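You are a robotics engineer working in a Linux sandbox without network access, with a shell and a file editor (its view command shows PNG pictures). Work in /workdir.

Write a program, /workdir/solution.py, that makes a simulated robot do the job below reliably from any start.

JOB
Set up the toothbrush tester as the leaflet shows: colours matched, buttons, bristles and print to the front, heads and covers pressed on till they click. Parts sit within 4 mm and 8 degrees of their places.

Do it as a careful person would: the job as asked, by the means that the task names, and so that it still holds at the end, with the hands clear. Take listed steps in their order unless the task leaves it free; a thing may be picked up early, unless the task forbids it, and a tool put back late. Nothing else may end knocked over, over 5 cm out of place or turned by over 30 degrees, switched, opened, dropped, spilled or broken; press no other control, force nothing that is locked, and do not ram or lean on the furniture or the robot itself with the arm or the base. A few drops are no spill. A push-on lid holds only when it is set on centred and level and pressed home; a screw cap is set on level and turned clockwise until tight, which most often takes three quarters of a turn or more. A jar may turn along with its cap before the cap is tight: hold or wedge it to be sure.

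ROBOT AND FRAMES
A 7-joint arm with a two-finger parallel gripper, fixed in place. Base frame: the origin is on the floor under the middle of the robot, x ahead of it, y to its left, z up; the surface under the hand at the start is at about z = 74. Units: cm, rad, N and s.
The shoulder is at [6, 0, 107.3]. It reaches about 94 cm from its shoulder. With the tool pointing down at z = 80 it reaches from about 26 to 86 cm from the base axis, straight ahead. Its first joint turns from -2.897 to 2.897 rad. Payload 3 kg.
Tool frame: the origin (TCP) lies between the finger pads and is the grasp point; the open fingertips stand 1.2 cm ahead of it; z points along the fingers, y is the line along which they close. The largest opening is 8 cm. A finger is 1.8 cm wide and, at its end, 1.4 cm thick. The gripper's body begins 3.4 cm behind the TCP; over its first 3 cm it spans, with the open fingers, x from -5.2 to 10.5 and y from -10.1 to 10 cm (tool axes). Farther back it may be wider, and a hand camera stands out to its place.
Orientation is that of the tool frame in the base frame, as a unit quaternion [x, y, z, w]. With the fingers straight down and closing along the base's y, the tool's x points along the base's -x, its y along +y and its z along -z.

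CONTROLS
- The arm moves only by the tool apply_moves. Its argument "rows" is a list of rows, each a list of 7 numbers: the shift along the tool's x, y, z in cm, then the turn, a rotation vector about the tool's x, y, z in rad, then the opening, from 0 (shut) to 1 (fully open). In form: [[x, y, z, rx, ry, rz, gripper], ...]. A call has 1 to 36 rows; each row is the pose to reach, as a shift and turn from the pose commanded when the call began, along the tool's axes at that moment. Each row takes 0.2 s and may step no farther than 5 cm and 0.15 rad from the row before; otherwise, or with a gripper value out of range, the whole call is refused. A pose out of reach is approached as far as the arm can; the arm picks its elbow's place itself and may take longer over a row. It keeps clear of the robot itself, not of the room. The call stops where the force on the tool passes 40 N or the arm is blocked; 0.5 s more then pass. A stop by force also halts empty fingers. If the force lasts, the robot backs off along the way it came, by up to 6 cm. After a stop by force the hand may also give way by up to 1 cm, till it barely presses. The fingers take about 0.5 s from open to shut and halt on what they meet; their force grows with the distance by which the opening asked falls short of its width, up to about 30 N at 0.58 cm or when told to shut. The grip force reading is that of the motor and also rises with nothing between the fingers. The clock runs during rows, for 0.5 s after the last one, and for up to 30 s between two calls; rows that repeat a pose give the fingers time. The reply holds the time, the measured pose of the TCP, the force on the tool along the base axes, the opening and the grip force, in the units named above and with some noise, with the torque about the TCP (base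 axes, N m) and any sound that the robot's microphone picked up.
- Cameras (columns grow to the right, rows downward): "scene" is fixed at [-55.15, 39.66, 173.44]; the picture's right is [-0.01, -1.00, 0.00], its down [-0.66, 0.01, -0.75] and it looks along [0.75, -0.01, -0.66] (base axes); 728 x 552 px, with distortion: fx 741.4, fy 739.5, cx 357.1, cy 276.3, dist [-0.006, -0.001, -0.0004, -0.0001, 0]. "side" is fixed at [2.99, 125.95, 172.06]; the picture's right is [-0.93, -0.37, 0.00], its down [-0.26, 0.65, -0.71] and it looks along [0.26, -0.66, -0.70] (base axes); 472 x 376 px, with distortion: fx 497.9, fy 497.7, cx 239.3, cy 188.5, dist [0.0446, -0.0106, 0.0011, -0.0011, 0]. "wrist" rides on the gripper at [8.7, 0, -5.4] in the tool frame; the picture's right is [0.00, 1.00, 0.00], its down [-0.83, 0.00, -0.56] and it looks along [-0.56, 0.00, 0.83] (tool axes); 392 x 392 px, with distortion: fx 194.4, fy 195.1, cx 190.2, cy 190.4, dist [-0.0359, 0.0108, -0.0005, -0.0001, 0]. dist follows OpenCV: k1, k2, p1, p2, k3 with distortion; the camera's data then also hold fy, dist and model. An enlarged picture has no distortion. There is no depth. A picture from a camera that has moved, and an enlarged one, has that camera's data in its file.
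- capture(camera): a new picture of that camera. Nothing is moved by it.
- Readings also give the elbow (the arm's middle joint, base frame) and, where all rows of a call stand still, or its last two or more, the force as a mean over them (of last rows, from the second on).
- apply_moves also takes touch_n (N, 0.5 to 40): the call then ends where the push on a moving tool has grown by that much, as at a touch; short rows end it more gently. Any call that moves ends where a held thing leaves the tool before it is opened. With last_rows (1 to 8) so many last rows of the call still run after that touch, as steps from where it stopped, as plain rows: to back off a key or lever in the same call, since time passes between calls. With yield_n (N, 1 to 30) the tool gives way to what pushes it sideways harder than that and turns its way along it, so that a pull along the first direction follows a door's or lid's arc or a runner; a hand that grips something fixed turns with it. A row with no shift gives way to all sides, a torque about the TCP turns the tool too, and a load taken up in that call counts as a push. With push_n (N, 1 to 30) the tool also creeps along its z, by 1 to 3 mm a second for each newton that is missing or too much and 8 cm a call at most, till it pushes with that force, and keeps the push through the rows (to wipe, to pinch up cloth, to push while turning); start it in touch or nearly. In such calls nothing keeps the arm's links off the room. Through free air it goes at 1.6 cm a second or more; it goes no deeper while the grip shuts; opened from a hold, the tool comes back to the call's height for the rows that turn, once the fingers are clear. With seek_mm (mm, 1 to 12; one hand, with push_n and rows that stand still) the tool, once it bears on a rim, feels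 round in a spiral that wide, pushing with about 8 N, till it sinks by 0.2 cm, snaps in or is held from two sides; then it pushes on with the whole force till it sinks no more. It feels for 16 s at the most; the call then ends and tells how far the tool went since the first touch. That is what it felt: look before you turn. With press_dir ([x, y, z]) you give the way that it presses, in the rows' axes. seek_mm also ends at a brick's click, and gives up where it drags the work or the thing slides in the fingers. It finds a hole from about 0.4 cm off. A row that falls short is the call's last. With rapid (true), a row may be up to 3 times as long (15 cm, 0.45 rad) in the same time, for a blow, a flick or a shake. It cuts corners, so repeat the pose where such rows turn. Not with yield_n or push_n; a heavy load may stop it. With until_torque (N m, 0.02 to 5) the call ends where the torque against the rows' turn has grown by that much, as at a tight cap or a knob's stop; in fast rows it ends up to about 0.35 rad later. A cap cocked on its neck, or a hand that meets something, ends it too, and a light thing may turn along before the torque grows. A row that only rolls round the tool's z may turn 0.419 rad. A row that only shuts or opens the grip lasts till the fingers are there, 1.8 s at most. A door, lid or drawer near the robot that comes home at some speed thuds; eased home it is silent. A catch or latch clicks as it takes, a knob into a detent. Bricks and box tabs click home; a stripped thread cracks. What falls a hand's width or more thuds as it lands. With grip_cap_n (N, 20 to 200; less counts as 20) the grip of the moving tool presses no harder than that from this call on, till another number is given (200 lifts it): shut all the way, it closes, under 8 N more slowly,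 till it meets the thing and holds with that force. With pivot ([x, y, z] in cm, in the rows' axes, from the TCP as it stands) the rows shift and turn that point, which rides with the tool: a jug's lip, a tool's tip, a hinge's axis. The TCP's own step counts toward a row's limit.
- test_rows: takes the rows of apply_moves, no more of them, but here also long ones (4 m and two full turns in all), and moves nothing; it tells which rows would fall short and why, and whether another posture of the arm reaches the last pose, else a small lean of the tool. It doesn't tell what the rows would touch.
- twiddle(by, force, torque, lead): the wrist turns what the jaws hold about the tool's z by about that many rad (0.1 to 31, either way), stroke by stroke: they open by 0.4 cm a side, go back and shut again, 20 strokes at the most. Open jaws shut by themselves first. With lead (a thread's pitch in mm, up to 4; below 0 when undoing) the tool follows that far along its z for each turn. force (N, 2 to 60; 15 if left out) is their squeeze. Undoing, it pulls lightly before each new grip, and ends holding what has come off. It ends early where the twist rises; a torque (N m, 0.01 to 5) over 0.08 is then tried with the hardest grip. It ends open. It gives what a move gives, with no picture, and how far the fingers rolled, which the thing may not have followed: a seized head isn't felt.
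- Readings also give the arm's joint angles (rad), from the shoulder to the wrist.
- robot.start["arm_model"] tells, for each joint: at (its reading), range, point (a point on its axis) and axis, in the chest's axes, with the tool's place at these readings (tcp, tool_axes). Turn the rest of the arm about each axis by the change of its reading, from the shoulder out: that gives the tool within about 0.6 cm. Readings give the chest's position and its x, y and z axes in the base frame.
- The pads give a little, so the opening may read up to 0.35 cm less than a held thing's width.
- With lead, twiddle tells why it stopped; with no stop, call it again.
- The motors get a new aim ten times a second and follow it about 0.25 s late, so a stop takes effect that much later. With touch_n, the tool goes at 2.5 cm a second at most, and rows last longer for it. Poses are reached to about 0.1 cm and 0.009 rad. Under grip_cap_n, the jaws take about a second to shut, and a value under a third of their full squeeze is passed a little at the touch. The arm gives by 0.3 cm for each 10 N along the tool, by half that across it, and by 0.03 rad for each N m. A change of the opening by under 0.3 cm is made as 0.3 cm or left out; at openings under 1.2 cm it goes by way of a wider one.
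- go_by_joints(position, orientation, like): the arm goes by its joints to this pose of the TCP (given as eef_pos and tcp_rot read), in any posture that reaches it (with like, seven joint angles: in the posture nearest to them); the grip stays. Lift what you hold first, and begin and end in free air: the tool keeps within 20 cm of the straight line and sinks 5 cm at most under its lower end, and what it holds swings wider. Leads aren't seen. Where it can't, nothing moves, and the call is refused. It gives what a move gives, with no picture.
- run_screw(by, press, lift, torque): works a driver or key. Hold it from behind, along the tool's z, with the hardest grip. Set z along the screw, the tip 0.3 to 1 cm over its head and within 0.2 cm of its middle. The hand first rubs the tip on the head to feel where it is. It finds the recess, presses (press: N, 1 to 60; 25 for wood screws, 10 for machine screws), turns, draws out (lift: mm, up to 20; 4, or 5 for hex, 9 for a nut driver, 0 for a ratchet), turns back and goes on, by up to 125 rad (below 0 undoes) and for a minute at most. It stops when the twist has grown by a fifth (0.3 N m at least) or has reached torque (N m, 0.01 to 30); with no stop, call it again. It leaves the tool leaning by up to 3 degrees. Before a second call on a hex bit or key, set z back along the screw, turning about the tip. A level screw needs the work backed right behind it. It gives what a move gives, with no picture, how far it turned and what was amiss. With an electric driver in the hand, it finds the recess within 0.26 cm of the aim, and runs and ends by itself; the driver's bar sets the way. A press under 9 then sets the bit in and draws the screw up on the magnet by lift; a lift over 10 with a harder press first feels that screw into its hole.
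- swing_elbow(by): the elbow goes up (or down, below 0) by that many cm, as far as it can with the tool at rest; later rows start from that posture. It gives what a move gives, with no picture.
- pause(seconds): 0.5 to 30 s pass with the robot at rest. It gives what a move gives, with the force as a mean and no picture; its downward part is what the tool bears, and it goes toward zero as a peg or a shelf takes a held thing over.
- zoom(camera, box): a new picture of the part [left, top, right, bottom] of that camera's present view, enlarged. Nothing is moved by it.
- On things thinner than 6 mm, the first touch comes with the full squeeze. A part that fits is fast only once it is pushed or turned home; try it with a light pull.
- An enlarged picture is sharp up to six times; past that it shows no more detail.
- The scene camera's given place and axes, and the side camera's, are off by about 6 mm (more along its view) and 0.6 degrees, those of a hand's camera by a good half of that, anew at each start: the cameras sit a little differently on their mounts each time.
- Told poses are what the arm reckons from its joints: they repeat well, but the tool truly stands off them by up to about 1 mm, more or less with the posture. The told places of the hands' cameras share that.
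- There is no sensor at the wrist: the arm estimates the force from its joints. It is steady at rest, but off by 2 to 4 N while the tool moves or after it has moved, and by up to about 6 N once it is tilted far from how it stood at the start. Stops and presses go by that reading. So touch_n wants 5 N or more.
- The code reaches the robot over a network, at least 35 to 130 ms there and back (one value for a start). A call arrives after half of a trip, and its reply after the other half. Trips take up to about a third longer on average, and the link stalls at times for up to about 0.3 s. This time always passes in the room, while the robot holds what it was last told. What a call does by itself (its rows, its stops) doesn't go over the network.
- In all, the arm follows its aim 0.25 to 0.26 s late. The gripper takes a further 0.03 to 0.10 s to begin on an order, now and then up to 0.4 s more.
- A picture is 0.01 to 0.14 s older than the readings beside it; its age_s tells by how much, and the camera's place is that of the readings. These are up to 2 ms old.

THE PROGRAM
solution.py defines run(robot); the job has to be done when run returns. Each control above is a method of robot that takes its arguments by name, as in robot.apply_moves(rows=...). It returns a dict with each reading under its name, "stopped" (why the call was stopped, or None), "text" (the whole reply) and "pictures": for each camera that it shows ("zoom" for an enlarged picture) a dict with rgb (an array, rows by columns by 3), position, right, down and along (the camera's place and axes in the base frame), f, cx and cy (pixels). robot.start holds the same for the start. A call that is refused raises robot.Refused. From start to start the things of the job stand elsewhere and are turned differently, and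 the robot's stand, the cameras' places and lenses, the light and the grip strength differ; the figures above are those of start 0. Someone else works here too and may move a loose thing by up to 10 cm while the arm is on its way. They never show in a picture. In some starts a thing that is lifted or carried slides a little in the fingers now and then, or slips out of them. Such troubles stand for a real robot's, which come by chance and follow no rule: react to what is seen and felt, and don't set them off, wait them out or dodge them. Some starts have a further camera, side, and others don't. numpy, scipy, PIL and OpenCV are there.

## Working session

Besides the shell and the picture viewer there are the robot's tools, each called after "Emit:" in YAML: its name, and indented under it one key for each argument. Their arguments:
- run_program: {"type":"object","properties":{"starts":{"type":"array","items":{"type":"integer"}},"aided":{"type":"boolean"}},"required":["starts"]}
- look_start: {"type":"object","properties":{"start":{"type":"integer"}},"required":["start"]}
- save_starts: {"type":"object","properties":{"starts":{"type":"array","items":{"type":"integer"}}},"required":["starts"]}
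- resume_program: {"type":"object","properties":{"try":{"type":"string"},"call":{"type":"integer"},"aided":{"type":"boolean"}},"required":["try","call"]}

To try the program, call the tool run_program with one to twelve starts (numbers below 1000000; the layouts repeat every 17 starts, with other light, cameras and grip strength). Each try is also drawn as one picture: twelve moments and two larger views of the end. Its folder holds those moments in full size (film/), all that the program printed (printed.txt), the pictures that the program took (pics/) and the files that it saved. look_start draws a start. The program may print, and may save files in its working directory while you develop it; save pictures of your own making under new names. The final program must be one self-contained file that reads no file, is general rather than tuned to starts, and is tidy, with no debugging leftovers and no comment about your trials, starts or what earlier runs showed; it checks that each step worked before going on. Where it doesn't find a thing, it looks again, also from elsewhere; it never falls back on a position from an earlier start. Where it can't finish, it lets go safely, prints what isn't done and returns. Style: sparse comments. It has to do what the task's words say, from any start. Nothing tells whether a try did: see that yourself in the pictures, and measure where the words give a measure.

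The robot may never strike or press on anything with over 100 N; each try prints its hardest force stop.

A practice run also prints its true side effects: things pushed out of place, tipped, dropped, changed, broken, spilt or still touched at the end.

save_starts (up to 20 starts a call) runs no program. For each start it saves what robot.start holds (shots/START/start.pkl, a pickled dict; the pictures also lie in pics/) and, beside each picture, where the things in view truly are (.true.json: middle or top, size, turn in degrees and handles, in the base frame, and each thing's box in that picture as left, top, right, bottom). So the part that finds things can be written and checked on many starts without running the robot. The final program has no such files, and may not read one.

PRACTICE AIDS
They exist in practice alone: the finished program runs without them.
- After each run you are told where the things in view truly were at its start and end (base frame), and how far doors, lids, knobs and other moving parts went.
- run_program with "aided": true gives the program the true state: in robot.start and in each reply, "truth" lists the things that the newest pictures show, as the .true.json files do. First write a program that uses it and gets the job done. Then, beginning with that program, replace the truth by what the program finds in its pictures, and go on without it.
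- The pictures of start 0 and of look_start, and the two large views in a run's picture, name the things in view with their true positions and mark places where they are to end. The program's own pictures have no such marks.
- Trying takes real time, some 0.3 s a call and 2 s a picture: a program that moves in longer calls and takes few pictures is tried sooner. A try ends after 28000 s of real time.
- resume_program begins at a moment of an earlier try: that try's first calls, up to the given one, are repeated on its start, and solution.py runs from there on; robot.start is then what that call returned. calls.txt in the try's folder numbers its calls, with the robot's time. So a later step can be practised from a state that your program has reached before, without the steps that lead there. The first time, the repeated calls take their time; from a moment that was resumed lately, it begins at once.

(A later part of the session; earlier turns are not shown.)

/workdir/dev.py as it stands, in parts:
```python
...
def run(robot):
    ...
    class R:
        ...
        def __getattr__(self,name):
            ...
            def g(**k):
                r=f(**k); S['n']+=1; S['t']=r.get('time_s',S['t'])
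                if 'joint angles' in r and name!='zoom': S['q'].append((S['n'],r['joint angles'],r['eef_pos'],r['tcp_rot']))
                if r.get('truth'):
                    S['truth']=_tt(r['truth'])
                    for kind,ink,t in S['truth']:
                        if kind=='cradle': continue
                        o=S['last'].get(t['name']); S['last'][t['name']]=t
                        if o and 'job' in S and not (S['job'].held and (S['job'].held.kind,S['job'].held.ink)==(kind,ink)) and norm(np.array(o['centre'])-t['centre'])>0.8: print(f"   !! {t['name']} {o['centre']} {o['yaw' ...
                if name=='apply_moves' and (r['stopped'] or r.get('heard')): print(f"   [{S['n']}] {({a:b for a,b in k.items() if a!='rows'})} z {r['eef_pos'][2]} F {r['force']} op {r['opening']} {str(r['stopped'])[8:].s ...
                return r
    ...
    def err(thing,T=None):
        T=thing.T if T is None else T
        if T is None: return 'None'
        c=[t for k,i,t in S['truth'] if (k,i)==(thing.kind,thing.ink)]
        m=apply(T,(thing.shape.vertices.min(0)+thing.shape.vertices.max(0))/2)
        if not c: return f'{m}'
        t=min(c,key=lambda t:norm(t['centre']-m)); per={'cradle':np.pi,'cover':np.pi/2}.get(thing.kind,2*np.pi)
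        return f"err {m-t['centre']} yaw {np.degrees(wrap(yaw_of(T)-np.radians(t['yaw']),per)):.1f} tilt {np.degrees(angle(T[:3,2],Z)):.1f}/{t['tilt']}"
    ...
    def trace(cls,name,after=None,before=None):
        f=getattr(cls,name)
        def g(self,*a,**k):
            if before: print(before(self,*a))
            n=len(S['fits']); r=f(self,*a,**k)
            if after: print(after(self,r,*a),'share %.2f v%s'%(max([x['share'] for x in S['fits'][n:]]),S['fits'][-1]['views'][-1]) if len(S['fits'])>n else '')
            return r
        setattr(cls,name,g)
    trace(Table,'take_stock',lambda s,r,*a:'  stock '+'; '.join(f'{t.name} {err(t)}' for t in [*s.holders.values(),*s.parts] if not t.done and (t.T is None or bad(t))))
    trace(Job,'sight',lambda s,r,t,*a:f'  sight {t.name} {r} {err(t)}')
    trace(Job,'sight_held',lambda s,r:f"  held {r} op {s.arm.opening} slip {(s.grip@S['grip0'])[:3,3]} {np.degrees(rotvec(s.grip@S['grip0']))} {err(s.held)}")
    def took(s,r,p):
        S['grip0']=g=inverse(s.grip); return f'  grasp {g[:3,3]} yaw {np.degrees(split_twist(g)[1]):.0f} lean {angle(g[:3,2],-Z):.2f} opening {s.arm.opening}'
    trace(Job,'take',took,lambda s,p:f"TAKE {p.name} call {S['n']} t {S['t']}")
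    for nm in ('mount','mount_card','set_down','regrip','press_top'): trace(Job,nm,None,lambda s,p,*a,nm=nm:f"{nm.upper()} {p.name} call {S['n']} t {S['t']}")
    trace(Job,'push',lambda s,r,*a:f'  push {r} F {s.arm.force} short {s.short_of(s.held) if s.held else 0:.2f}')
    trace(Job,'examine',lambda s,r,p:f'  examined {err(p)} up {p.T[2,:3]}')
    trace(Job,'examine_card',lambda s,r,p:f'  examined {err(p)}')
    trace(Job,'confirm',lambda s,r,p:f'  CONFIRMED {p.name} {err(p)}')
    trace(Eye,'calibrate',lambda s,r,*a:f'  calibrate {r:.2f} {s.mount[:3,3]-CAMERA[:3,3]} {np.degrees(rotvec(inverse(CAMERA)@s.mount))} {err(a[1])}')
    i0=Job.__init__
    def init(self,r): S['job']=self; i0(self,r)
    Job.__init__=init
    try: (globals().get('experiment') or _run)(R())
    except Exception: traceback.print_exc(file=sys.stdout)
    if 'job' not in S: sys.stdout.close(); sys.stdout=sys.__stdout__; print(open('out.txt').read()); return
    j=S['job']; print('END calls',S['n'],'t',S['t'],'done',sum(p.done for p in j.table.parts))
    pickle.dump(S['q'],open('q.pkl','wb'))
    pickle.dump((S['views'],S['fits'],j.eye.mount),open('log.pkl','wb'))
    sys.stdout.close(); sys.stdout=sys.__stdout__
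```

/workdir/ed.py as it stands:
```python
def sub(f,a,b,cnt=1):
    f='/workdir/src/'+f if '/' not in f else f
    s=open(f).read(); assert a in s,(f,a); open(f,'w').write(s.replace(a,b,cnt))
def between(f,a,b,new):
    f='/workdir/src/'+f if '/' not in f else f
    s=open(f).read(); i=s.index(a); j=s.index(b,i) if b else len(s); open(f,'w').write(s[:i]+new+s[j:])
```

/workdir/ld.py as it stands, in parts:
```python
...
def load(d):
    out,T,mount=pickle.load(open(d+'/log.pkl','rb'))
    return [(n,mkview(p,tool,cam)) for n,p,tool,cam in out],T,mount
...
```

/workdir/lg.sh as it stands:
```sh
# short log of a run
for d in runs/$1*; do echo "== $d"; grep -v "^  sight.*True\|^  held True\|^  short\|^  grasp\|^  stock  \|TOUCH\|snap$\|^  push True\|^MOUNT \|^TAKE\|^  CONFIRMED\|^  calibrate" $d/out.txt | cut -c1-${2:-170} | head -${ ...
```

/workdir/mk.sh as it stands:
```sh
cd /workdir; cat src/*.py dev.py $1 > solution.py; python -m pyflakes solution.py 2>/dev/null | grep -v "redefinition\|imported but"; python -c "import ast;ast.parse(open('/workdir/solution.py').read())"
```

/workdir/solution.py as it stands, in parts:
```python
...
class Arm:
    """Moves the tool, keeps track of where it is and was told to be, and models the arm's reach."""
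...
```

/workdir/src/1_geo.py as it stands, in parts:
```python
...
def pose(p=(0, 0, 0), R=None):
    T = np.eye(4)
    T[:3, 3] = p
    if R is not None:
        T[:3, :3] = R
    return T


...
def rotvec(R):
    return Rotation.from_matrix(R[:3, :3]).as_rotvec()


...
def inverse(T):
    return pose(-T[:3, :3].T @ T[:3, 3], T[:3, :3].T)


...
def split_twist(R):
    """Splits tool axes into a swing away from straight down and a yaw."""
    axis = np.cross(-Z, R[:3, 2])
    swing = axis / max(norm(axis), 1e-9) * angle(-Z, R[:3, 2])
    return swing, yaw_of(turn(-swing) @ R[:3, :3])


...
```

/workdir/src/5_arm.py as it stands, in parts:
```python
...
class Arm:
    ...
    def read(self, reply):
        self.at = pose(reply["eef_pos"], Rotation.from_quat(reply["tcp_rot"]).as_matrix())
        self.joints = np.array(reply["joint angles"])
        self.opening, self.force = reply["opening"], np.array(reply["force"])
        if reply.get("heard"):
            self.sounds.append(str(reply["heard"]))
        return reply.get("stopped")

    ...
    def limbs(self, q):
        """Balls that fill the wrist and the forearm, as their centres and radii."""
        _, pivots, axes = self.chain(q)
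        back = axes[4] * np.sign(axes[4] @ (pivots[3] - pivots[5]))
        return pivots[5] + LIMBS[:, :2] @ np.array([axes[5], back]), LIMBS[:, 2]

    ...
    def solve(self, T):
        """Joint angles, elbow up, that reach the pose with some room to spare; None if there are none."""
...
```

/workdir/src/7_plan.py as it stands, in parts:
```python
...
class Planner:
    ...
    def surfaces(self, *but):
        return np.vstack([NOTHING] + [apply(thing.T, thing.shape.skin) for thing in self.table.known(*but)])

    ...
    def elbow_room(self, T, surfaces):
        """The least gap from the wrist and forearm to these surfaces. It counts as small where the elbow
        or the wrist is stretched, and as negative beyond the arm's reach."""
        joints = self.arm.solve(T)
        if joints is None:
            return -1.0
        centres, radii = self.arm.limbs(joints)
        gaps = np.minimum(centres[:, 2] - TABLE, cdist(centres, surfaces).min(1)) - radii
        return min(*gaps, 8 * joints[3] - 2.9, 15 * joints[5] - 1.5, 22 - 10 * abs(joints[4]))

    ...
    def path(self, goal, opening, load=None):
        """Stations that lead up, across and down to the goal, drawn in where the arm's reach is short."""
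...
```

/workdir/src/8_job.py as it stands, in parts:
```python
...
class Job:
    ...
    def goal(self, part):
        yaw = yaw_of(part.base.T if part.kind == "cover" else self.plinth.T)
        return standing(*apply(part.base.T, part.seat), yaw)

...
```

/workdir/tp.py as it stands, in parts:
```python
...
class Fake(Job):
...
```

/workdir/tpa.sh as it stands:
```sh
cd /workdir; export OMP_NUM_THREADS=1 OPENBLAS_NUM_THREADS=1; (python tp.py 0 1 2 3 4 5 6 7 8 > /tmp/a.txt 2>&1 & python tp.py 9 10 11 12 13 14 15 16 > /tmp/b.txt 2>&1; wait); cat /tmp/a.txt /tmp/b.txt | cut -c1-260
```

```bash
cd /workdir; python - <<'E'
from ed import *
sub('7_plan.py','15 * joints[5] - 1.5, 22 - 10 * abs(joints[4]))','1.6 + 8 * abs(joints[5]), 20 - 10 * abs(joints[4]))')
E
python - <<'E'
import re
s=open('/workdir/dev.py').read()
s=s.replace("def took(s,r,p):","def took(s,r,p,*a):")
s=s.replace("trace(Job,'take',took,lambda s,p:","trace(Job,'take',took,lambda s,p,*a:")
s=s.replace("    trace(Job,'examine_card',lambda s,r,p:f'  examined {err(p)}')\n","")
s=s.replace("('mount','mount_card','set_down','regrip','press_top')","('mount','mount_card','set_down','regrip','press_top','drag','free')")
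s=s.replace("    i0=Job.__init__\n","""    trace(Job,'survey',None,lambda s:f"SURVEY call {S['n']}")
    th0=Arm.through
    def through(self,st,*a,**k):
        r=th0(self,st,*a,**k)
        if not r:
            o=inverse(self.at)@st[-1]; print('  !! fell short',S['n'],o[:3,3],rotvec(o),'q',self.joints,'model',self.solve(st[-1]),S['text'][-200:])
        return r
    Arm.through=through
    i0=Job.__init__
""")
s=s.replace("S['t']=r.get('time_s',S['t'])","S['t']=r.get('time_s',S['t']); S['text']=r.get('text','') if name=='apply_moves' else S.get('text','')")
s=s.replace("    pickle.dump(S['q']","""    print('FINAL',' '.join(f'{p.ink[0]}{p.kind[:3]}:{e}' for p,e in final(j)))
    pickle.dump(S['q']""")
s=s.replace("    i0=Job.__init__\n","""    def final(j):
        for k,i,t in S['truth']:
            if k!='cradle': S['last'][t['name']]=t
        return []
    i0=Job.__init__
""")
s=s.replace("""    print('FINAL',' '.join(f'{p.ink[0]}{p.kind[:3]}:{e}' for p,e in final(j)))\n""","")
s=s.replace("""    def final(j):
        for k,i,t in S['truth']:
            if k!='cradle': S['last'][t['name']]=t
        return []
""","")
open('/workdir/dev.py','w').write(s)
E
sh tpa.sh; ls runs/017_start102; cat runs/017_start102/printed.txt | head -30
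```

```text
0 24s scar[9,0.00] DOWN[-27.   9.] RE[9,0.85] | the tester is set up
1 30s scar[9,0.00] DOWN[-24. -12.] RE[9,0.85] | the tester is set up
2 26s wcra gap2.6 scar[9,0.00] DOWN[-24.   9.] RE[9,0.85] | the tester is set up
3 29s wcra gap2.6 scar[9,0.85] gap2.4 | the tester is set up
4 21s scar[9,0.85] | the tester is set up
5 31s scar[9,0.00] gap3.8 DOWN[-36. -12.] RE[9,0.85] | the tester is set up
6 29s tcov gap4.0 scar[9,0.00] DOWN[-24. -12.] RE[9,0.85] | the tester is set up
7 31s scar[9,0.00] DOWN[-24. -12.] RE[9,0.85] | the tester is set up
8 41s DOWN[-21. -12.] DOWN[ 39. -12.] DOWN[-12. -12.] wcra t0.55 gap3.3 DOWN[-39. -12.] scar[9,0.85] | the tester is set up
9 25s tcov gap3.4 pcov gap3.9 scar[9,0.00] DOWN[ 36. -12.] RE[9,0.85] | the tester is set up
10 20s FEWVIEWS scar[9,0.85] | the tester is set up
11 27s bcov t0.50 gap2.7 scar[9,0.00] DOWN[-27. -12.] RE[9,0.85] | the tester is set up
12 35s DRAGblack cover bcov gap3.7 scar[9,0.00] DOWN[-36.  12.] RE[9,0.85] | the tester is set up
13 31s scar[9,0.00!]s DOWN[-24. -12.] RE[9,0.85] | the tester is set up
14 30s phea gap4.0 scar[9,0.00] DOWN[-39.  -9.] RE[9,0.85] | the tester is set up
15 31s wcra gap2.9 tcov gap3.9 DRAGpink cover scar[9,0.00] DOWN[  6. -15.] RE[9,0.85] | the tester is set up
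16 35s wcra t0.55 scar[-9,0.00!] DOWN[-21. -12.] RE[-9,0.85] | the tester is set up
calls.txt
film
film.png
log.pkl
out.txt
pics
printed.txt
solution.py
```

```bash
cd /workdir; sh mk.sh; grep -n "fell short\|drag" dev.py | head; rm -rf src_old3; cp -r src src_old3
```

```text
66:    for nm in ('mount','mount_card','set_down','regrip','press_top','drag','free'): trace(Job,nm,None,lambda s,p,*a,nm=nm:f"{nm.upper()} {p.name} call {S['n']} t {S['t']}")
76:            o=inverse(self.at)@st[-1]; print('  !! fell short',S['n'],o[:3,3],rotvec(o),'q',self.joints,'model',self.solve(st[-1]),S['text'][-200:])
```

Emit:
run_program:
  starts: [0,8,12,13,15,16]
  aided: true

```text
start 0: the program ran to its end; ended at 600 s after 332 calls; force stops 0; side effects: none; picture: runs/019_start0/film.png
truly, at the start (base frame, cm): brush cradle middle [19.9, 72.7, 75.6], turned 100.0 degrees; teal toothbrush handle middle [16.9, 53.7, 82.0], turned -41.0 degrees; brush cradle middle [27.2, 28.5, 75.6], turned -135.0 degrees; pink toothbrush handle middle [21.6, 49.6, 82.0], turned -41.0 degrees; brush cradle middle [14.1, 39.4, 75.6], turned -120.0 degrees; black toothbrush handle middle [12.2, 57.8, 82.0], turned -41.0 degrees; back card middle [68.6, 30.7, 81.4], turned -39.0 degrees; teal brush head middle [58.0, 12.2, 78.7], turned -44.0 degrees; teal head cover middle [49.8, 9.8, 75.0], turned 73.0 degrees; pink brush head middle [50.0, 19.8, 78.7], turned -44.0 degrees; pink head cover middle [62.7, 8.3, 75.0], turned -60.0 degrees; black brush head middle [54.0, 16.0, 78.7], turned -44.0 degrees; black head cover middle [36.6, 16.0, 75.0], turned -72.0 degrees; head holder middle [54.1, 16.1, 75.3], turned -44.0 degrees; tester plinth middle [40.0,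 40.0, 75.5], turned -45.0 degrees; poster holder middle [68.6, 30.7, 75.3], turned -39.0 degrees
truly, at the end (base frame, cm): brush cradle middle [39.1, 39.1, 77.9], turned 135.0 degrees; teal toothbrush handle middle [33.6, 44.7, 85.9], turned -45.0 degrees; brush cradle middle [33.6, 44.7, 77.9], turned -45.0 degrees; pink toothbrush handle middle [39.2, 39.1, 85.9], turned -45.0 degrees; brush cradle middle [44.6, 33.6, 77.9], turned 135.0 degrees; black toothbrush handle middle [44.6, 33.6, 85.9], turned -46.0 degrees; back card middle [43.1, 43.0, 82.2], turned -45.0 degrees; teal brush head middle [33.5, 44.6, 95.0], turned -45.0 degrees; teal head cover middle [33.3, 44.5, 97.6], turned -45.0 degrees; pink brush head middle [39.1, 39.0, 95.0], turned -46.0 degrees; pink head cover middle [39.0, 38.9, 97.6], turned -136.0 degrees; black brush head middle [44.5, 33.5, 95.0], turned -45.0 degrees; black head cover middle [44.4, 33.4, 97.6], turned 135.0 degrees; tester plinth middle [40.0, 40.0, 75.5], turned -45.0 degrees; leaflet middle [67.7, 61.5, 87.3], turned -38.0 degrees; poster holder middle [68.6, 30.7, 75.3], turned -39.0 degrees

start 8: the program ran to its end; ended at 748 s after 392 calls; force stops 0; side effects: none; picture: runs/019_start8/film.png
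truly, at the start (base frame, cm): brush cradle middle [28.8, 40.4, 75.6], turned -111.0 degrees; teal toothbrush handle middle [22.8, 66.7, 82.0], turned -24.0 degrees; brush cradle middle [7.1, 66.7, 75.6], turned 52.0 degrees; pink toothbrush handle middle [28.5, 64.2, 82.0], turned -24.0 degrees; brush cradle middle [33.3, 83.9, 75.6], turned -123.0 degrees; black toothbrush handle middle [17.1, 69.2, 82.0], turned -24.0 degrees; back card middle [67.2, 30.0, 81.4], turned -63.0 degrees; teal brush head middle [57.5, 22.8, 78.7], turned -37.0 degrees; teal head cover middle [40.6, 19.5, 75.0], turned -27.0 degrees; pink brush head middle [48.7, 29.5, 78.7], turned -37.0 degrees; pink head cover middle [46.5, 12.7, 75.0], turned -163.0 degrees; black brush head middle [53.1, 26.1, 78.7], turned -37.0 degrees; black head cover middle [43.9, 24.6, 75.0], turned -67.0 degrees; tester plinth middle [40.0, 47.0, 75.5], turned -45.0 degrees; head holder middle [53.1, 26.2, 75.3], turned -37.0 degrees; poster holder middle [67.2, 30.0, 75.3], turned -63.0 degrees
truly, at the end (base frame, cm): brush cradle middle [33.6, 51.7, 77.9], turned -45.0 degrees; teal toothbrush handle middle [33.6, 51.8, 85.9], turned -45.0 degrees; brush cradle middle [44.6, 40.7, 77.9], turned -45.0 degrees; pink toothbrush handle middle [39.1, 46.2, 85.9], turned -45.0 degrees; brush cradle middle [39.1, 46.2, 77.9], turned -45.0 degrees; black toothbrush handle middle [44.7, 40.7, 85.9], turned -45.0 degrees; back card middle [43.3, 50.3, 82.2], turned -45.0 degrees; teal brush head middle [33.5, 51.7, 95.0], turned -45.0 degrees; teal head cover middle [33.4, 51.6, 97.6], turned -135.0 degrees; pink brush head middle [39.0, 46.1, 95.0], turned -45.0 degrees; pink head cover middle [38.9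, 46.0, 97.6], turned 44.0 degrees; black brush head middle [44.6, 40.6, 95.0], turned -45.0 degrees; black head cover middle [44.4, 40.5, 97.6], turned -45.0 degrees; tester plinth middle [40.0, 47.0, 75.5], turned -45.0 degrees; leaflet middle [60.5, 70.5, 87.3], turned -41.0 degrees; handle holder middle [22.8, 66.7, 75.7], turned -24.0 degrees

start 12: the program ran to its end; ended at 577 s after 309 calls; force stops 0; side effects: none; picture: runs/019_start12/film.png
truly, at the start (base frame, cm): brush cradle middle [8.6, 60.2, 75.6], turned -11.0 degrees; teal toothbrush handle middle [24.9, 52.3, 82.0], turned -34.0 degrees; brush cradle middle [22.6, 41.5, 75.6], turned -147.0 degrees; pink toothbrush handle middle [30.0, 48.9, 82.0], turned -34.0 degrees; brush cradle middle [33.7, 22.7, 75.6], turned 13.0 degrees; black toothbrush handle middle [19.7, 55.8, 82.0], turned -34.0 degrees; back card middle [72.0, 18.5, 81.4], turned -33.0 degrees; teal brush head middle [64.4, 7.9, 78.7], turned -56.0 degrees; teal head cover middle [53.4, 5.5, 75.0], turned -33.0 degrees; pink brush head middle [58.3, 17.0, 78.7], turned -56.0 degrees; pink head cover middle [45.2, 10.1, 75.0], turned -9.0 degrees; black brush head middle [61.4, 12.4, 78.7], turned -56.0 degrees; black head cover middle [52.4, 22.3, 75.0], turned -22.0 degrees; handle holder middle [24.9, 52.3, 75.7], turned -34.0 degrees; tester plinth middle [43.5, 36.4, 75.5], turned -45.0 degrees
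truly, at the end (base frame, cm): brush cradle middle [48.2, 30.0, 77.9], turned -45.0 degrees; teal toothbrush handle middle [37.2, 41.1, 85.9], turned -45.0 degrees; brush cradle middle [37.1, 41.1, 77.9], turned -45.0 degrees; pink toothbrush handle middle [42.7, 35.6, 85.9], turned -45.0 degrees; brush cradle middle [42.7, 35.6, 77.9], turned -45.0 degrees; black toothbrush handle middle [48.2, 30.1, 85.9], turned -45.0 degrees; back card middle [72.0, 18.5, 81.4], turned -33.0 degrees; teal brush head middle [37.1, 41.1, 95.0], turned -45.0 degrees; teal head cover middle [36.9, 40.9, 97.6], turned -45.0 degrees; pink brush head middle [42.6, 35.6, 95.0], turned -45.0 degrees; pink head cover middle [42.5, 35.4, 97.6], turned -46.0 degrees; black brush head middle [48.1, 30.0, 95.0], turned -46.0 degrees; black head cover middle [52.4, 22.3, 75.0], turned -22.0 degrees; head holder middle [61.5, 12.5, 75.3], turned -56.0 degrees; tester plinth middle [43.5, 36.4, 75.5], turned -45.0 degrees; poster holder middle [72.0, 18.5, 75.3], turned -33.0 degrees

start 13: the program ran to its end; ended at 603 s after 340 calls; force stops 0; side effects: none; picture: runs/019_start13/film.png
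truly, at the start (base frame, cm): brush cradle middle [18.6, 55.3, 75.6], turned -180.0 degrees; teal toothbrush handle middle [41.3, 63.8, 82.0], turned -45.0 degrees; brush cradle middle [18.3, 65.6, 75.6], turned -47.0 degrees; pink toothbrush handle middle [45.7, 59.4, 82.0], turned -45.0 degrees; brush cradle middle [56.9, 53.8, 75.6], turned -109.0 degrees; black toothbrush handle middle [36.9, 68.2, 82.0], turned -45.0 degrees; back card middle [81.7, 27.2, 81.4], turned -73.0 degrees; teal brush head middle [72.4, 16.7, 78.7], turned -49.0 degrees; teal head cover middle [54.0, 12.2, 75.0], turned -79.0 degrees; pink brush head middle [65.1, 25.0, 78.7], turned -49.0 degrees; pink head cover middle [64.2, 2.7, 75.0], turned -16.0 degrees; black brush head middle [68.7, 20.9, 78.7], turned -49.0 degrees; black head cover middle [56.2, 24.3, 75.0], turned -25.0 degrees; tester plinth middle [54.1, 40.0, 75.5], turned -45.0 degrees; head holder middle [68.8, 20.9, 75.3], turned -49.0 degrees; poster holder middle [81.7, 27.2, 75.3], turned -73.0 degrees
truly, at the end (base frame, cm): brush cradle middle [53.3, 39.1, 77.9], turned -45.0 degrees; teal toothbrush handle middle [47.7, 44.6, 85.9], turned -45.0 degrees; brush cradle middle [58.8, 33.6, 77.9], turned 135.0 degrees; pink toothbrush handle middle [53.3, 39.1, 85.9], turned -45.0 degrees; brush cradle middle [47.7, 44.6, 77.9], turned 135.0 degrees; black toothbrush handle middle [58.8, 33.6, 85.9], turned -45.0 degrees; back card middle [57.3, 43.1, 82.2], turned -45.0 degrees; teal brush head middle [47.7, 44.5, 95.0], turned -45.0 degrees; teal head cover middle [47.5, 44.4, 97.6], turned 135.0 degrees; pink brush head middle [53.2, 39.1, 95.0], turned -45.0 degrees; pink head cover middle [53.1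, 38.9, 97.6], turned -45.0 degrees; black brush head middle [58.7, 33.6, 95.0], turned -45.0 degrees; black head cover middle [58.6, 33.4, 97.6], turned -45.0 degrees; tester plinth middle [54.1, 39.9, 75.5], turned -45.0 degrees; leaflet middle [76.6, 64.6, 87.3], turned -41.0 degrees; handle holder middle [41.3, 63.8, 75.7], turned -45.0 degrees

start 15: the program ran to its end; ended at 632 s after 352 calls; force stops 0; side effects: none; picture: runs/019_start15/film.png
truly, at the start (base frame, cm): brush cradle middle [19.3, 59.6, 75.6], turned -54.0 degrees; teal toothbrush handle middle [28.8, 66.9, 82.0], turned -40.0 degrees; brush cradle middle [38.4, 69.6, 75.6], turned 24.0 degrees; pink toothbrush handle middle [33.6, 63.0, 82.0], turned -40.0 degrees; brush cradle middle [26.1, 48.5, 75.6], turned 124.0 degrees; black toothbrush handle middle [24.1, 70.9, 82.0], turned -40.0 degrees; back card middle [73.9, 28.1, 81.4], turned -54.0 degrees; teal brush head middle [66.6, 22.0, 78.7], turned -42.0 degrees; teal head cover middle [53.1, 18.6, 75.0], turned 141.0 degrees; pink brush head middle [58.4, 29.3, 78.7], turned -42.0 degrees; pink head cover middle [70.6, 17.6, 75.0], turned -30.0 degrees; black brush head middle [62.5, 25.7, 78.7], turned -42.0 degrees; black head cover middle [48.3, 19.5, 75.0], turned -69.0 degrees; tester plinth middle [47.0, 47.0, 75.5], turned -45.0 degrees; handle holder middle [28.8, 66.9, 75.7], turned -40.0 degrees
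truly, at the end (base frame, cm): brush cradle middle [51.7, 40.7, 77.9], turned -45.0 degrees; teal toothbrush handle middle [40.7, 51.8, 85.9], turned -45.0 degrees; brush cradle middle [40.7, 51.7, 77.9], turned -45.0 degrees; pink toothbrush handle middle [46.2, 46.2, 85.9], turned -45.0 degrees; brush cradle middle [46.2, 46.2, 77.9], turned -45.0 degrees; black toothbrush handle middle [51.7, 40.7, 85.9], turned -45.0 degrees; back card middle [50.5, 50.4, 82.2], turned -45.0 degrees; teal brush head middle [40.6, 51.7, 95.0], turned -45.0 degrees; teal head cover middle [40.5, 51.5, 97.6], turned 135.0 degrees; pink brush head middle [46.1, 46.1, 95.0], turned -45.0 degrees; pink head cover middle [46.0, 46.0, 97.6], turned -45.0 degrees; black brush head middle [51.6, 40.6, 95.0], turned -45.0 degrees; black head cover middle [51.5, 40.5, 97.6], turned 135.0 degrees; tester plinth middle [47.0, 47.0, 75.5], turned -45.0 degrees; leaflet middle [70.0, 66.7, 87.3], turned -40.0 degrees; handle holder middle [28.8, 66.9, 75.7], turned -40.0 degrees

start 16: the program ran to its end; ended at 659 s after 356 calls; force stops 0; side effects: none; picture: runs/019_start16/film.png
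truly, at the start (base frame, cm): brush cradle middle [21.7, 56.8, 75.6], turned -38.0 degrees; teal toothbrush handle middle [32.6, 61.2, 82.0], turned -39.0 degrees; brush cradle middle [57.8, 52.1, 75.6], turned 178.0 degrees; pink toothbrush handle middle [37.4, 57.3, 82.0], turned -39.0 degrees; brush cradle middle [37.6, 35.4, 75.6], turned 85.0 degrees; black toothbrush handle middle [27.7, 65.0, 82.0], turned -39.0 degrees; back card middle [78.1, 34.9, 81.4], turned -42.0 degrees; teal brush head middle [72.3, 16.9, 78.7], turned -28.0 degrees; teal head cover middle [53.8, 24.7, 75.0], turned -90.0 degrees; pink brush head middle [62.7, 22.2, 78.7], turned -28.0 degrees; pink head cover middle [62.0, 12.6, 75.0], turned -71.0 degrees; black brush head middle [67.5, 19.5, 78.7], turned -28.0 degrees; black head cover middle [43.2, 24.8, 75.0], turned -18.0 degrees; head holder middle [67.6, 19.7, 75.3], turned -28.0 degrees
truly, at the end (base frame, cm): brush cradle middle [55.2, 37.2, 77.9], turned -45.0 degrees; teal toothbrush handle middle [44.2, 48.2, 85.9], turned -45.0 degrees; brush cradle middle [44.2, 48.2, 77.9], turned -45.0 degrees; pink toothbrush handle middle [49.7, 42.7, 85.9], turned -46.0 degrees; brush cradle middle [49.7, 42.7, 77.9], turned 135.0 degrees; black toothbrush handle middle [55.2, 37.2, 85.9], turned -45.0 degrees; back card middle [54.0, 46.9, 82.2], turned -45.0 degrees; teal brush head middle [44.1, 48.2, 95.0], turned -45.0 degrees; teal head cover middle [44.0, 48.0, 97.6], turned -135.0 degrees; pink brush head middle [49.7, 42.6, 95.0], turned -45.0 degrees; pink head cover middle [49.5, 42.5, 97.6], turned 136.0 degrees; black brush head middle [55.2, 37.1, 95.0], turned -45.0 degrees; black head cover middle [55.0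, 37.0, 97.6], turned -45.0 degrees; tester plinth middle [50.6, 43.5, 75.5], turned -45.0 degrees; leaflet middle [79.3, 61.0, 87.3], turned -42.0 degrees; poster holder middle [78.1, 34.9, 75.3], turned -42.0 degrees
```

```bash
cd /workdir; sh lg.sh 019 200 45
```

```text
== runs/019_start0
  examined err [-0.01 -0.02 -0.03] yaw 0.2 tilt 0.1/0 up [0. 0. 1.] share 1.00 v104
SET_DOWN card call 301 t 528.1
REGRIP card call 305 t 544.7
MOUNT_CARD card call 310 t 553.1
the tester is set up
END calls 332 t 599.8 done 13
== runs/019_start12
   !! teal head cover [53.4, 5.5, 75.0] -33.0 -> [53.4, 10.6, 75.0] -32.0 tilt 0
  sight teal cover False err [-0.05 -5.49  0.05] yaw 25.2 tilt 0.0/0 share 0.00 v78
the teal cover is not where it seemed to be
SURVEY call 226
the hand does not get at the black cover
SURVEY call 288
   [306] {'touch_n': 9} z 80.83 F [0.8, 0.8, -0.6] op 2.81 in row 4: the arm was blocked (forearm on something outside) 
the fingers did not get round the black cover
SURVEY call 308
Traceback (most recent call last):
  File "solution.py", line 1716, in run
    try: (globals().get('experiment') or _run)(R())
         ~~~~~~~~~~~~~~~~~~~~~~~~~~~~~~~~~~~~~^^^^^
  File "solution.py", line 1634, in run
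    Job(robot).work()
    ~~~~~~~~~~~~~~~^^
  File "solution.py", line 1626, in work
    self.attempt(self.survey)
    ~~~~~~~~~~~~^^^^^^^^^^^^^
  File "solution.py", line 1603, in attempt
    step(*arguments)
    ~~~~^^^^^^^^^^^^
  File "solution.py", line 1690, in g
    n=len(S['fits']); r=f(self,*a,**k)
                        ~^^^^^^^^^^^^^
  File "solution.py", line 1284, in survey
    self.table.follow(views, self.plinth, before[:3, 3], 14)
    ~~~~~~~~~~~~~~~~~^^^^^^^^^^^^^^^^^^^^^^^^^^^^^^^^^^^^^^^
  File "solution.py", line 660, in follow
    if before is None or fit(views, thing, before, (0.2, 0.2, 0, 0, 0, 0.01), 0.3, self.known()).share < 0.6:
                         ~~~^^^^^^^^^^^^^^^^^^^^^^^^^^^^^^^^^^^^^^^^^^^^^^^^^^^^^^^^^^^^^^^^^^^^
  File "solution.py", line 1672, in fit
    r=f0(views,thing,T,slack,reach,others,frame)
  File "solution.py", line 386, in fit
    prior = 1 / np.append(np.maximum(slack, 1e-5), 0.2 + 0.01 * min(scales)) ** 2
                                                                ~~~^^^^^^^^
ValueError: min() iterable argument is empty
END calls 309 t 577.3 done 11
== runs/019_start13
  examined err [-0.02 -0.05 -0.12] yaw -0.1 tilt 0.1/0 up [-0.  0.  1.] share 0.99 v108
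   !! poster holder [81.8, 27.2, 75.3] -73.0 -> [82.6, 26.7, 77.4] -73.0 tilt 11
  held False op 0.3 slip [0.01 0.01 0.  ] [-0.19  0.01  0.07] err [-0.2   0.55  0.69] yaw -0.3 tilt 3.1/6 share 0.65 v110
SET_DOWN card call 308 t 529.8
  held False op 0.3 slip [-0.01  0.01 -0.  ] [ 0.17 -0.01  0.03] err [-0.45  0.62  0.98] yaw 0.1 tilt 0.4/7 share 0.60 v111
REGRIP card call 313 t 548.1
MOUNT_CARD card call 318 t 556.3
   !! poster holder [82.6, 26.7, 77.4] -73.0 -> [82.3, 27.0, 75.3] -72.0 tilt 0
the tester is set up
END calls 340 t 603.4 done 13
== runs/019_start15
  examined err [-0.07  0.07  0.11] yaw -0.1 tilt 0.3/0 up [ 0. -0.  1.] share 0.96 v89
FREE pink cover call 250 t 420.2
DRAG pink cover call 250 t 420.2
   !! pink head cover [70.6, 17.6, 75.0] -30.0 -> [72.2, 14.1, 75.0] -29.0 tilt 0
  examined err [ 0.04 -0.01  0.09] yaw -0.6 tilt 0.9/0 up [0.   0.01 1.  ] share 0.95 v92
  examined err [-0.02 -0.02 -0.01] yaw 0.2 tilt 0.2/0 up [0. 0. 1.] share 0.99 v111
SET_DOWN card call 321 t 563.4
REGRIP card call 325 t 577.3
MOUNT_CARD card call 330 t 585.5
  held False op 0.3 slip [0.01 0.05 0.16] [-0.01 48.67 -0.01] err [-0.04 -0.01  0.03] yaw -0.1 tilt 7.1/7 share 0.79 v116
the tester is set up
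END calls 352 t 631.7 done 13
== runs/019_start16
  sight cradle False err [ 5.3  -7.17  0.  ] yaw 2.4 tilt 0.0/0 share 0.01 v13
the cradle is not where it seemed to be
SURVEY call 37
  examined err [-0.09  0.01  0.04] yaw 0.4 tilt 0.1/0 up [-0. -0.  1.] share 0.93 v115
SET_DOWN card call 324 t 582.0
  held False op 0.31 slip [ 0.01  0.03 -0.03] [0.07 0.03 0.09] err [ 0.04 -0.11  0.04] yaw -0.2 tilt 0.6/0 share 0.84 v118
REGRIP card call 329 t 602.0
MOUNT_CARD card call 334 t 610.5
the tester is set up
END calls 356 t 658.8 done 13
== runs/019_start8
  stock teal cover err [-0.42  0.78  0.05] yaw -13.3 tilt 0.0/0 share 0.99 v5
  examined err [-0.13 -0.01  0.17] yaw 0.4 tilt 1.1/0 up [0.02 0.   1.  ] share 0.84 v20
FREE cradle call 50 t 104.4
SET_DOWN teal handle call 56 t 126.4
SET_DOWN pink handle call 69 t 153.4
SET_DOWN black handle call 82 t 181.2
  examined err [-0.1  -0.02  0.17] yaw 0.5 tilt 1.2/0 up [ 0.02 -0.    1.  ] share 0.99 v28
  examined err [-0.06  0.02  0.04] yaw -0.5 tilt 0.1/0 up [ 0. -0.  1.] share 0.94 v45
  examined err [-0.05  0.05  0.07] yaw -0.5 tilt 0.1/0 up [ 0. -0.  1.] share 0.96 v56
  examined err [0.04 0.08 0.07] yaw -0.3 tilt 0.2/0 up [ 0. -0.  1.] share 0.88 v66
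  examined err [ 0.01 -0.02 -0.04] yaw 0.3 tilt 0.3/0 up [-0. -0.  1.] share 0.96 v123
MOUNT_CARD card call 370 t 706.3
the tester is set up
END calls 392 t 747.9 done 13
```

```bash
cd /workdir; sed -n '/TAKE black cover/,/Traceback/p' runs/019_start12/out.txt | cut -c1-200; tail -45 runs/019_start12/calls.txt | cut -c1-200
```

```text
TAKE black cover call 286 t 496.2
  sight black cover True err [-0.07 -0.06  0.05] yaw -0.2 tilt 0.0/0 share 0.96 v105
the hand does not get at the black cover
SURVEY call 288
  stock  share 1.00 v110
TAKE black cover call 299 t 553.6
  sight black cover True err [-0.06 -0.06  0.05] yaw -0.3 tilt 0.0/0 share 0.83 v111
  sight black cover True err [-0.05 -0.07  0.05] yaw -0.4 tilt 0.0/0 share 0.87 v112
   [306] {'touch_n': 9} z 80.83 F [0.8, 0.8, -0.6] op 2.81 in row 4: the arm was blocked (forearm on something outside) 
the fingers did not get round the black cover
SURVEY call 308
Traceback (most recent call last):
265 464.8 s zoom
266 465.9 s apply_moves
267 468.9 s apply_moves
268 470.7 s apply_moves
269 473.1 s apply_moves
270 473.2 s zoom
271 478.2 s apply_moves
272 478.3 s zoom
273 478.5 s zoom
274 480.1 s apply_moves
275 480.2 s zoom
276 480.4 s zoom
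277 481.9 s apply_moves
278 487.1 s apply_moves
279 487.1 s zoom
280 488.6 s apply_moves
281 490.0 s apply_moves
282 491.4 s apply_moves
283 492.2 s apply_moves
284 493.8 s apply_moves
285 496.2 s apply_moves
286 496.3 s zoom
287 502.9 s apply_moves
288 503.0 s zoom
289 534.2 s apply_moves
290 541.1 s apply_moves
291 541.2 s zoom
292 544.0 s apply_moves
293 544.1 s zoom
294 547.4 s apply_moves
295 547.4 s zoom
296 550.7 s apply_moves
297 550.8 s zoom
298 553.6 s apply_moves
299 553.7 s zoom
300 564.5 s apply_moves
301 566.8 s apply_moves
302 566.8 s zoom
303 570.5 s apply_moves
304 570.6 s zoom
305 571.7 s apply_moves
306 572.9 s apply_moves
307 574.1 s apply_moves
308 576.1 s apply_moves
309 577.3 s apply_moves
```

View /workdir/runs/019_start12/film.png

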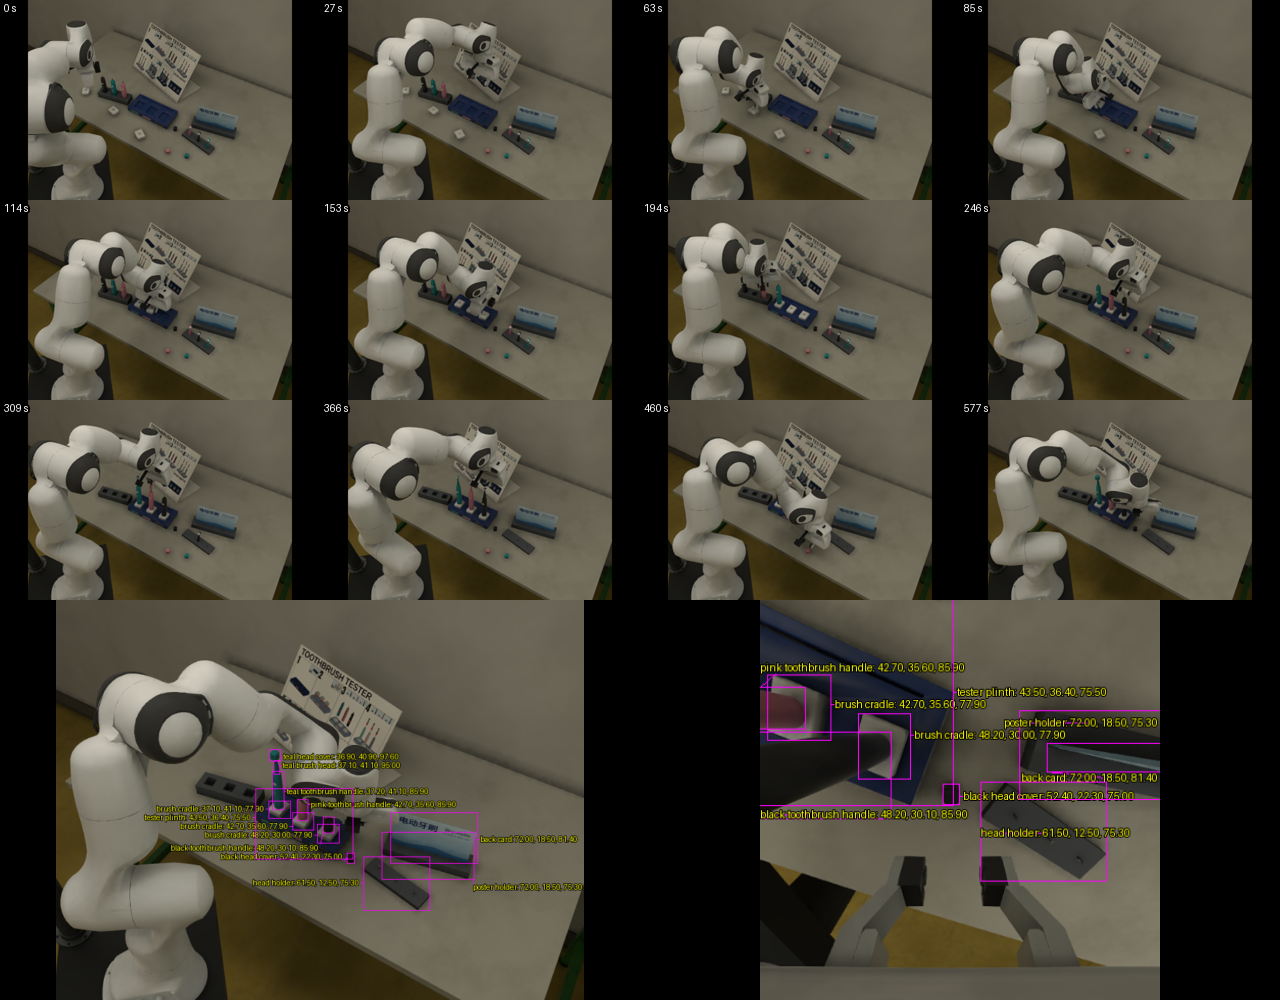

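```bash
cd /workdir; ls runs/019_start12/film; cat > /tmp/d12.py <<'E'
import sys; sys.path.insert(0,'/workdir')
from tp import *
Q=pickle.load(open('runs/019_start12/q.pkl','rb'))
j=Fake(12); a=j.arm; t=j.table
for p in t.parts[:11]: p.T=j.goal(p); p.done=True
S=j.planner.surfaces(t.parts[11])
for n,q,p,r in Q[-22:]:
    T=pose(p,Rotation.from_quat(r).as_matrix()); q=np.array(q)
    c,rad=a.limbs(q); g=cdist(c,S).min(1)-rad
    m=a.solve(T)
    print(n,np.round(p,1),'yaw %.2f'%split_twist(T)[1],np.round(split_twist(T)[0],2),'q',q.round(2),'gap',g.round(1),'| model',None if m is None else m.round(2),'%.1f'%j.planner.elbow_room(T,S))
E
OMP_NUM_THREADS=1 python /tmp/d12.py
```

```text
00_0s.png
01_27s.png
02_63s.png
03_85s.png
04_114s.png
05_153s.png
06_194s.png
07_246s.png
08_309s.png
09_366s.png
10_460s.png
11_577s.png
278 [42.5 35.4 98.6] yaw -2.37 [-0.16  0.18  0.  ] q [ 1.29  0.13 -0.54  2.12  0.08  1.16 -0.06] gap [17.4 17.2 17.  24.1 29.1 32.1 35.  41.4] | model [ 0.77  0.11  0.    2.12  0.01  1.15 -0.  ] 10.8
280 [42.5 35.4 98.6] yaw -2.38 [-0.16  0.18  0.  ] q [ 1.29  0.13 -0.54  2.11  0.08  1.16 -0.06] gap [17.3 17.2 16.9 24.  29.  32.  34.9 41.4] | model [ 0.77  0.11  0.    2.11  0.01  1.15 -0.  ] 10.8
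281 [42.5 35.4 98.6] yaw -2.38 [-0.16  0.18  0.  ] q [ 1.29  0.13 -0.54  2.11  0.08  1.15 -0.06] gap [17.3 17.1 16.9 24.  29.  32.  34.9 41.3] | model [ 0.77  0.11  0.    2.12  0.01  1.15 -0.  ] 10.8
282 [42.5 35.5 98.5] yaw -2.38 [-0.16  0.18  0.  ] q [ 1.29  0.14 -0.54  2.11  0.08  1.15 -0.06] gap [17.2 17.1 16.8 23.9 28.9 31.9 34.8 41.3] | model [ 0.77  0.12  0.    2.12  0.01  1.15 -0.  ] 10.8
283 [42.4 35.4 98.5] yaw -2.37 [-0.16  0.18  0.  ] q [ 1.29  0.13 -0.53  2.12  0.08  1.16 -0.06] gap [17.2 17.1 16.8 23.9 29.  32.  34.8 41.3] | model [ 0.77  0.12  0.    2.11  0.01  1.16 -0.  ] 10.8
284 [42.4 35.3 98.4] yaw -2.37 [-0.16  0.18  0.  ] q [ 1.29  0.13 -0.53  2.12  0.08  1.15 -0.06] gap [17.2 17.1 16.8 23.9 29.  32.  34.9 41.3] | model [ 0.77  0.11  0.    2.12  0.01  1.15 -0.  ] 10.8
285 [ 42.4  35.3 104.4] yaw -2.37 [-0.16  0.18  0.  ] q [ 1.28  0.05 -0.52  2.04  0.03  1.3  -0.02] gap [23.1 23.  22.8 29.1 33.6 36.2 38.7 44.7] | model [ 0.77  0.05  0.    2.04  0.01  1.3  -0.  ] 12.0
287 [52.  22.1 81.6] yaw -1.64 [-0.  0.  0.] q [ 1.06  0.44 -0.56  2.33  0.5   0.48 -1.4 ] gap [ 4.9  2.1  0.9  7.7 13.5 17.9 22.6 28.9] | model [ 0.45  0.36 -0.    2.35 -0.01  0.43 -1.04] 3.6
289 [51.9 22.1 84.5] yaw -1.64 [-0.  0.  0.] q [ 1.11  0.36 -0.62  2.35  0.41  0.53 -1.34] gap [ 6.8  4.4  3.4 10.8 16.6 20.9 25.5 31.8] | model [ 0.45  0.29 -0.    2.36 -0.    0.49 -1.05] 5.3
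290 [ 15.8  59.8 109.6] yaw -2.36 [-0.15  0.14  0.  ] q [ 1.61  0.28 -0.27  1.62  0.18  1.43  0.52] gap [35.4 37.7 40.5 43.9 45.1 43.1 41.1 44.6] | model [1.37 0.27 0.   1.62 0.11 1.42 0.57] 10.0
292 [ 31.7  44.5 107.7] yaw -2.36 [-0.15  0.14  0.  ] q [ 1.41  0.01 -0.38  2.    0.05  1.32  0.23] gap [26.7 27.4 28.8 34.9 38.7 39.8 41.1 46.8] | model [1.03 0.01 0.   2.   0.05 1.32 0.23] 12.2
294 [ 44.2  37.2 120.6] yaw -2.36 [ 0.26 -0.27  0.  ] q [ 1.33 -0.35 -0.5   2.16 -0.23  0.92  0.16] gap [35.  34.8 34.6 40.9 45.2 47.4 49.4 55. ] | model [ 0.77 -0.3  -0.    2.17 -0.    0.9  -0.01] 8.8
296 [ 48.7  27.6 107.7] yaw -2.36 [-0.15  0.14  0.  ] q [ 1.22 -0.01 -0.63  2.02 -0.05  1.32 -0.18] gap [26.7 26.2 25.6 31.6 35.8 38.4 41.4 47.1] | model [ 0.59 -0.01 -0.    2.03 -0.04  1.32 -0.18] 12.2
298 [ 62.5  13.  109.7] yaw -2.36 [-0.15  0.14  0.  ] q [ 1.03  0.26 -0.86  1.74  0.08  1.4  -0.63] gap [32.2 30.  28.3 31.4 33.9 36.  39.2 43.2] | model [ 0.27  0.18 -0.    1.73 -0.11  1.4  -0.49] 11.0
300 [ 52.   22.1 100.5] yaw 1.49 [ 0.5  -0.04  0.  ] q [ 1.17 -0.13 -0.8   2.44  0.59  0.66  1.56] gap [21.6 20.8 21.  29.1 34.6 37.7 40.8 47.5] | model [ 0.34 -0.09  0.02  2.42  0.72  0.72  1.47] 7.3
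301 [51.9 22.1 81.8] yaw 1.49 [ 0.49 -0.04  0.  ] q [ 1.08  0.45 -0.67  2.34  1.44  0.69  0.86] gap [ 7.6  5.4  4.8 11.4 16.5 19.6 23.2 29.2] | model [0.31 0.36 0.12 2.37 1.19 0.42 0.96] 4.6
303 [52.3 22.3 81.6] yaw 1.18 [ 0.22 -0.1   0.  ] q [ 1.28  0.52 -0.77  2.34  1.23  0.51  1.46] gap [ 4.6  1.5  0.4  8.9 13.9 17.3 21.3 27.5] | model [-0.37  0.49  0.67  2.42 -0.54  0.2  -3.57] 3.2
305 [52.4 22.2 81.1] yaw 1.19 [ 0.23 -0.1   0.  ] q [ 1.26  0.53 -0.75  2.33  1.26  0.51  1.42] gap [ 4.3  1.1 -0.1  8.5 13.5 16.9 20.8 27. ] | model [-0.37  0.51  0.67  2.42 -0.57  0.19 -3.57] 3.1
306 [52.8 22.5 80.8] yaw 1.18 [ 0.25 -0.11  0.  ] q [ 1.24  0.54 -0.73  2.32  1.3   0.51  1.39] gap [ 4.   0.8 -0.3  8.2 13.4 16.6 20.4 26.6] | model [-0.35  0.53  0.65  2.41 -0.57  0.16 -3.57] 2.9
307 [52.8 22.5 80.8] yaw 1.18 [ 0.25 -0.11  0.  ] q [ 1.24  0.54 -0.73  2.32  1.3   0.51  1.39] gap [ 4.   0.8 -0.3  8.2 13.4 16.6 20.4 26.6] | model [-0.35  0.53  0.65  2.41 -0.56  0.16 -3.57] 2.9
308 [52.7 22.5 86.6] yaw 1.18 [ 0.25 -0.11  0.  ] q [ 1.36  0.38 -0.87  2.38  1.04  0.52  1.58] gap [ 8.1  6.   5.4 13.8 19.  22.5 26.4 32.7] | model None -1.0
309 [52.7 22.5 89.5] yaw 1.18 [ 0.25 -0.11  0.  ] q [ 1.43  0.29 -0.96  2.4   0.9   0.52  1.7 ] gap [10.4  8.6  8.2 16.4 21.8 25.4 29.3 35.6] | model None -1.0
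```

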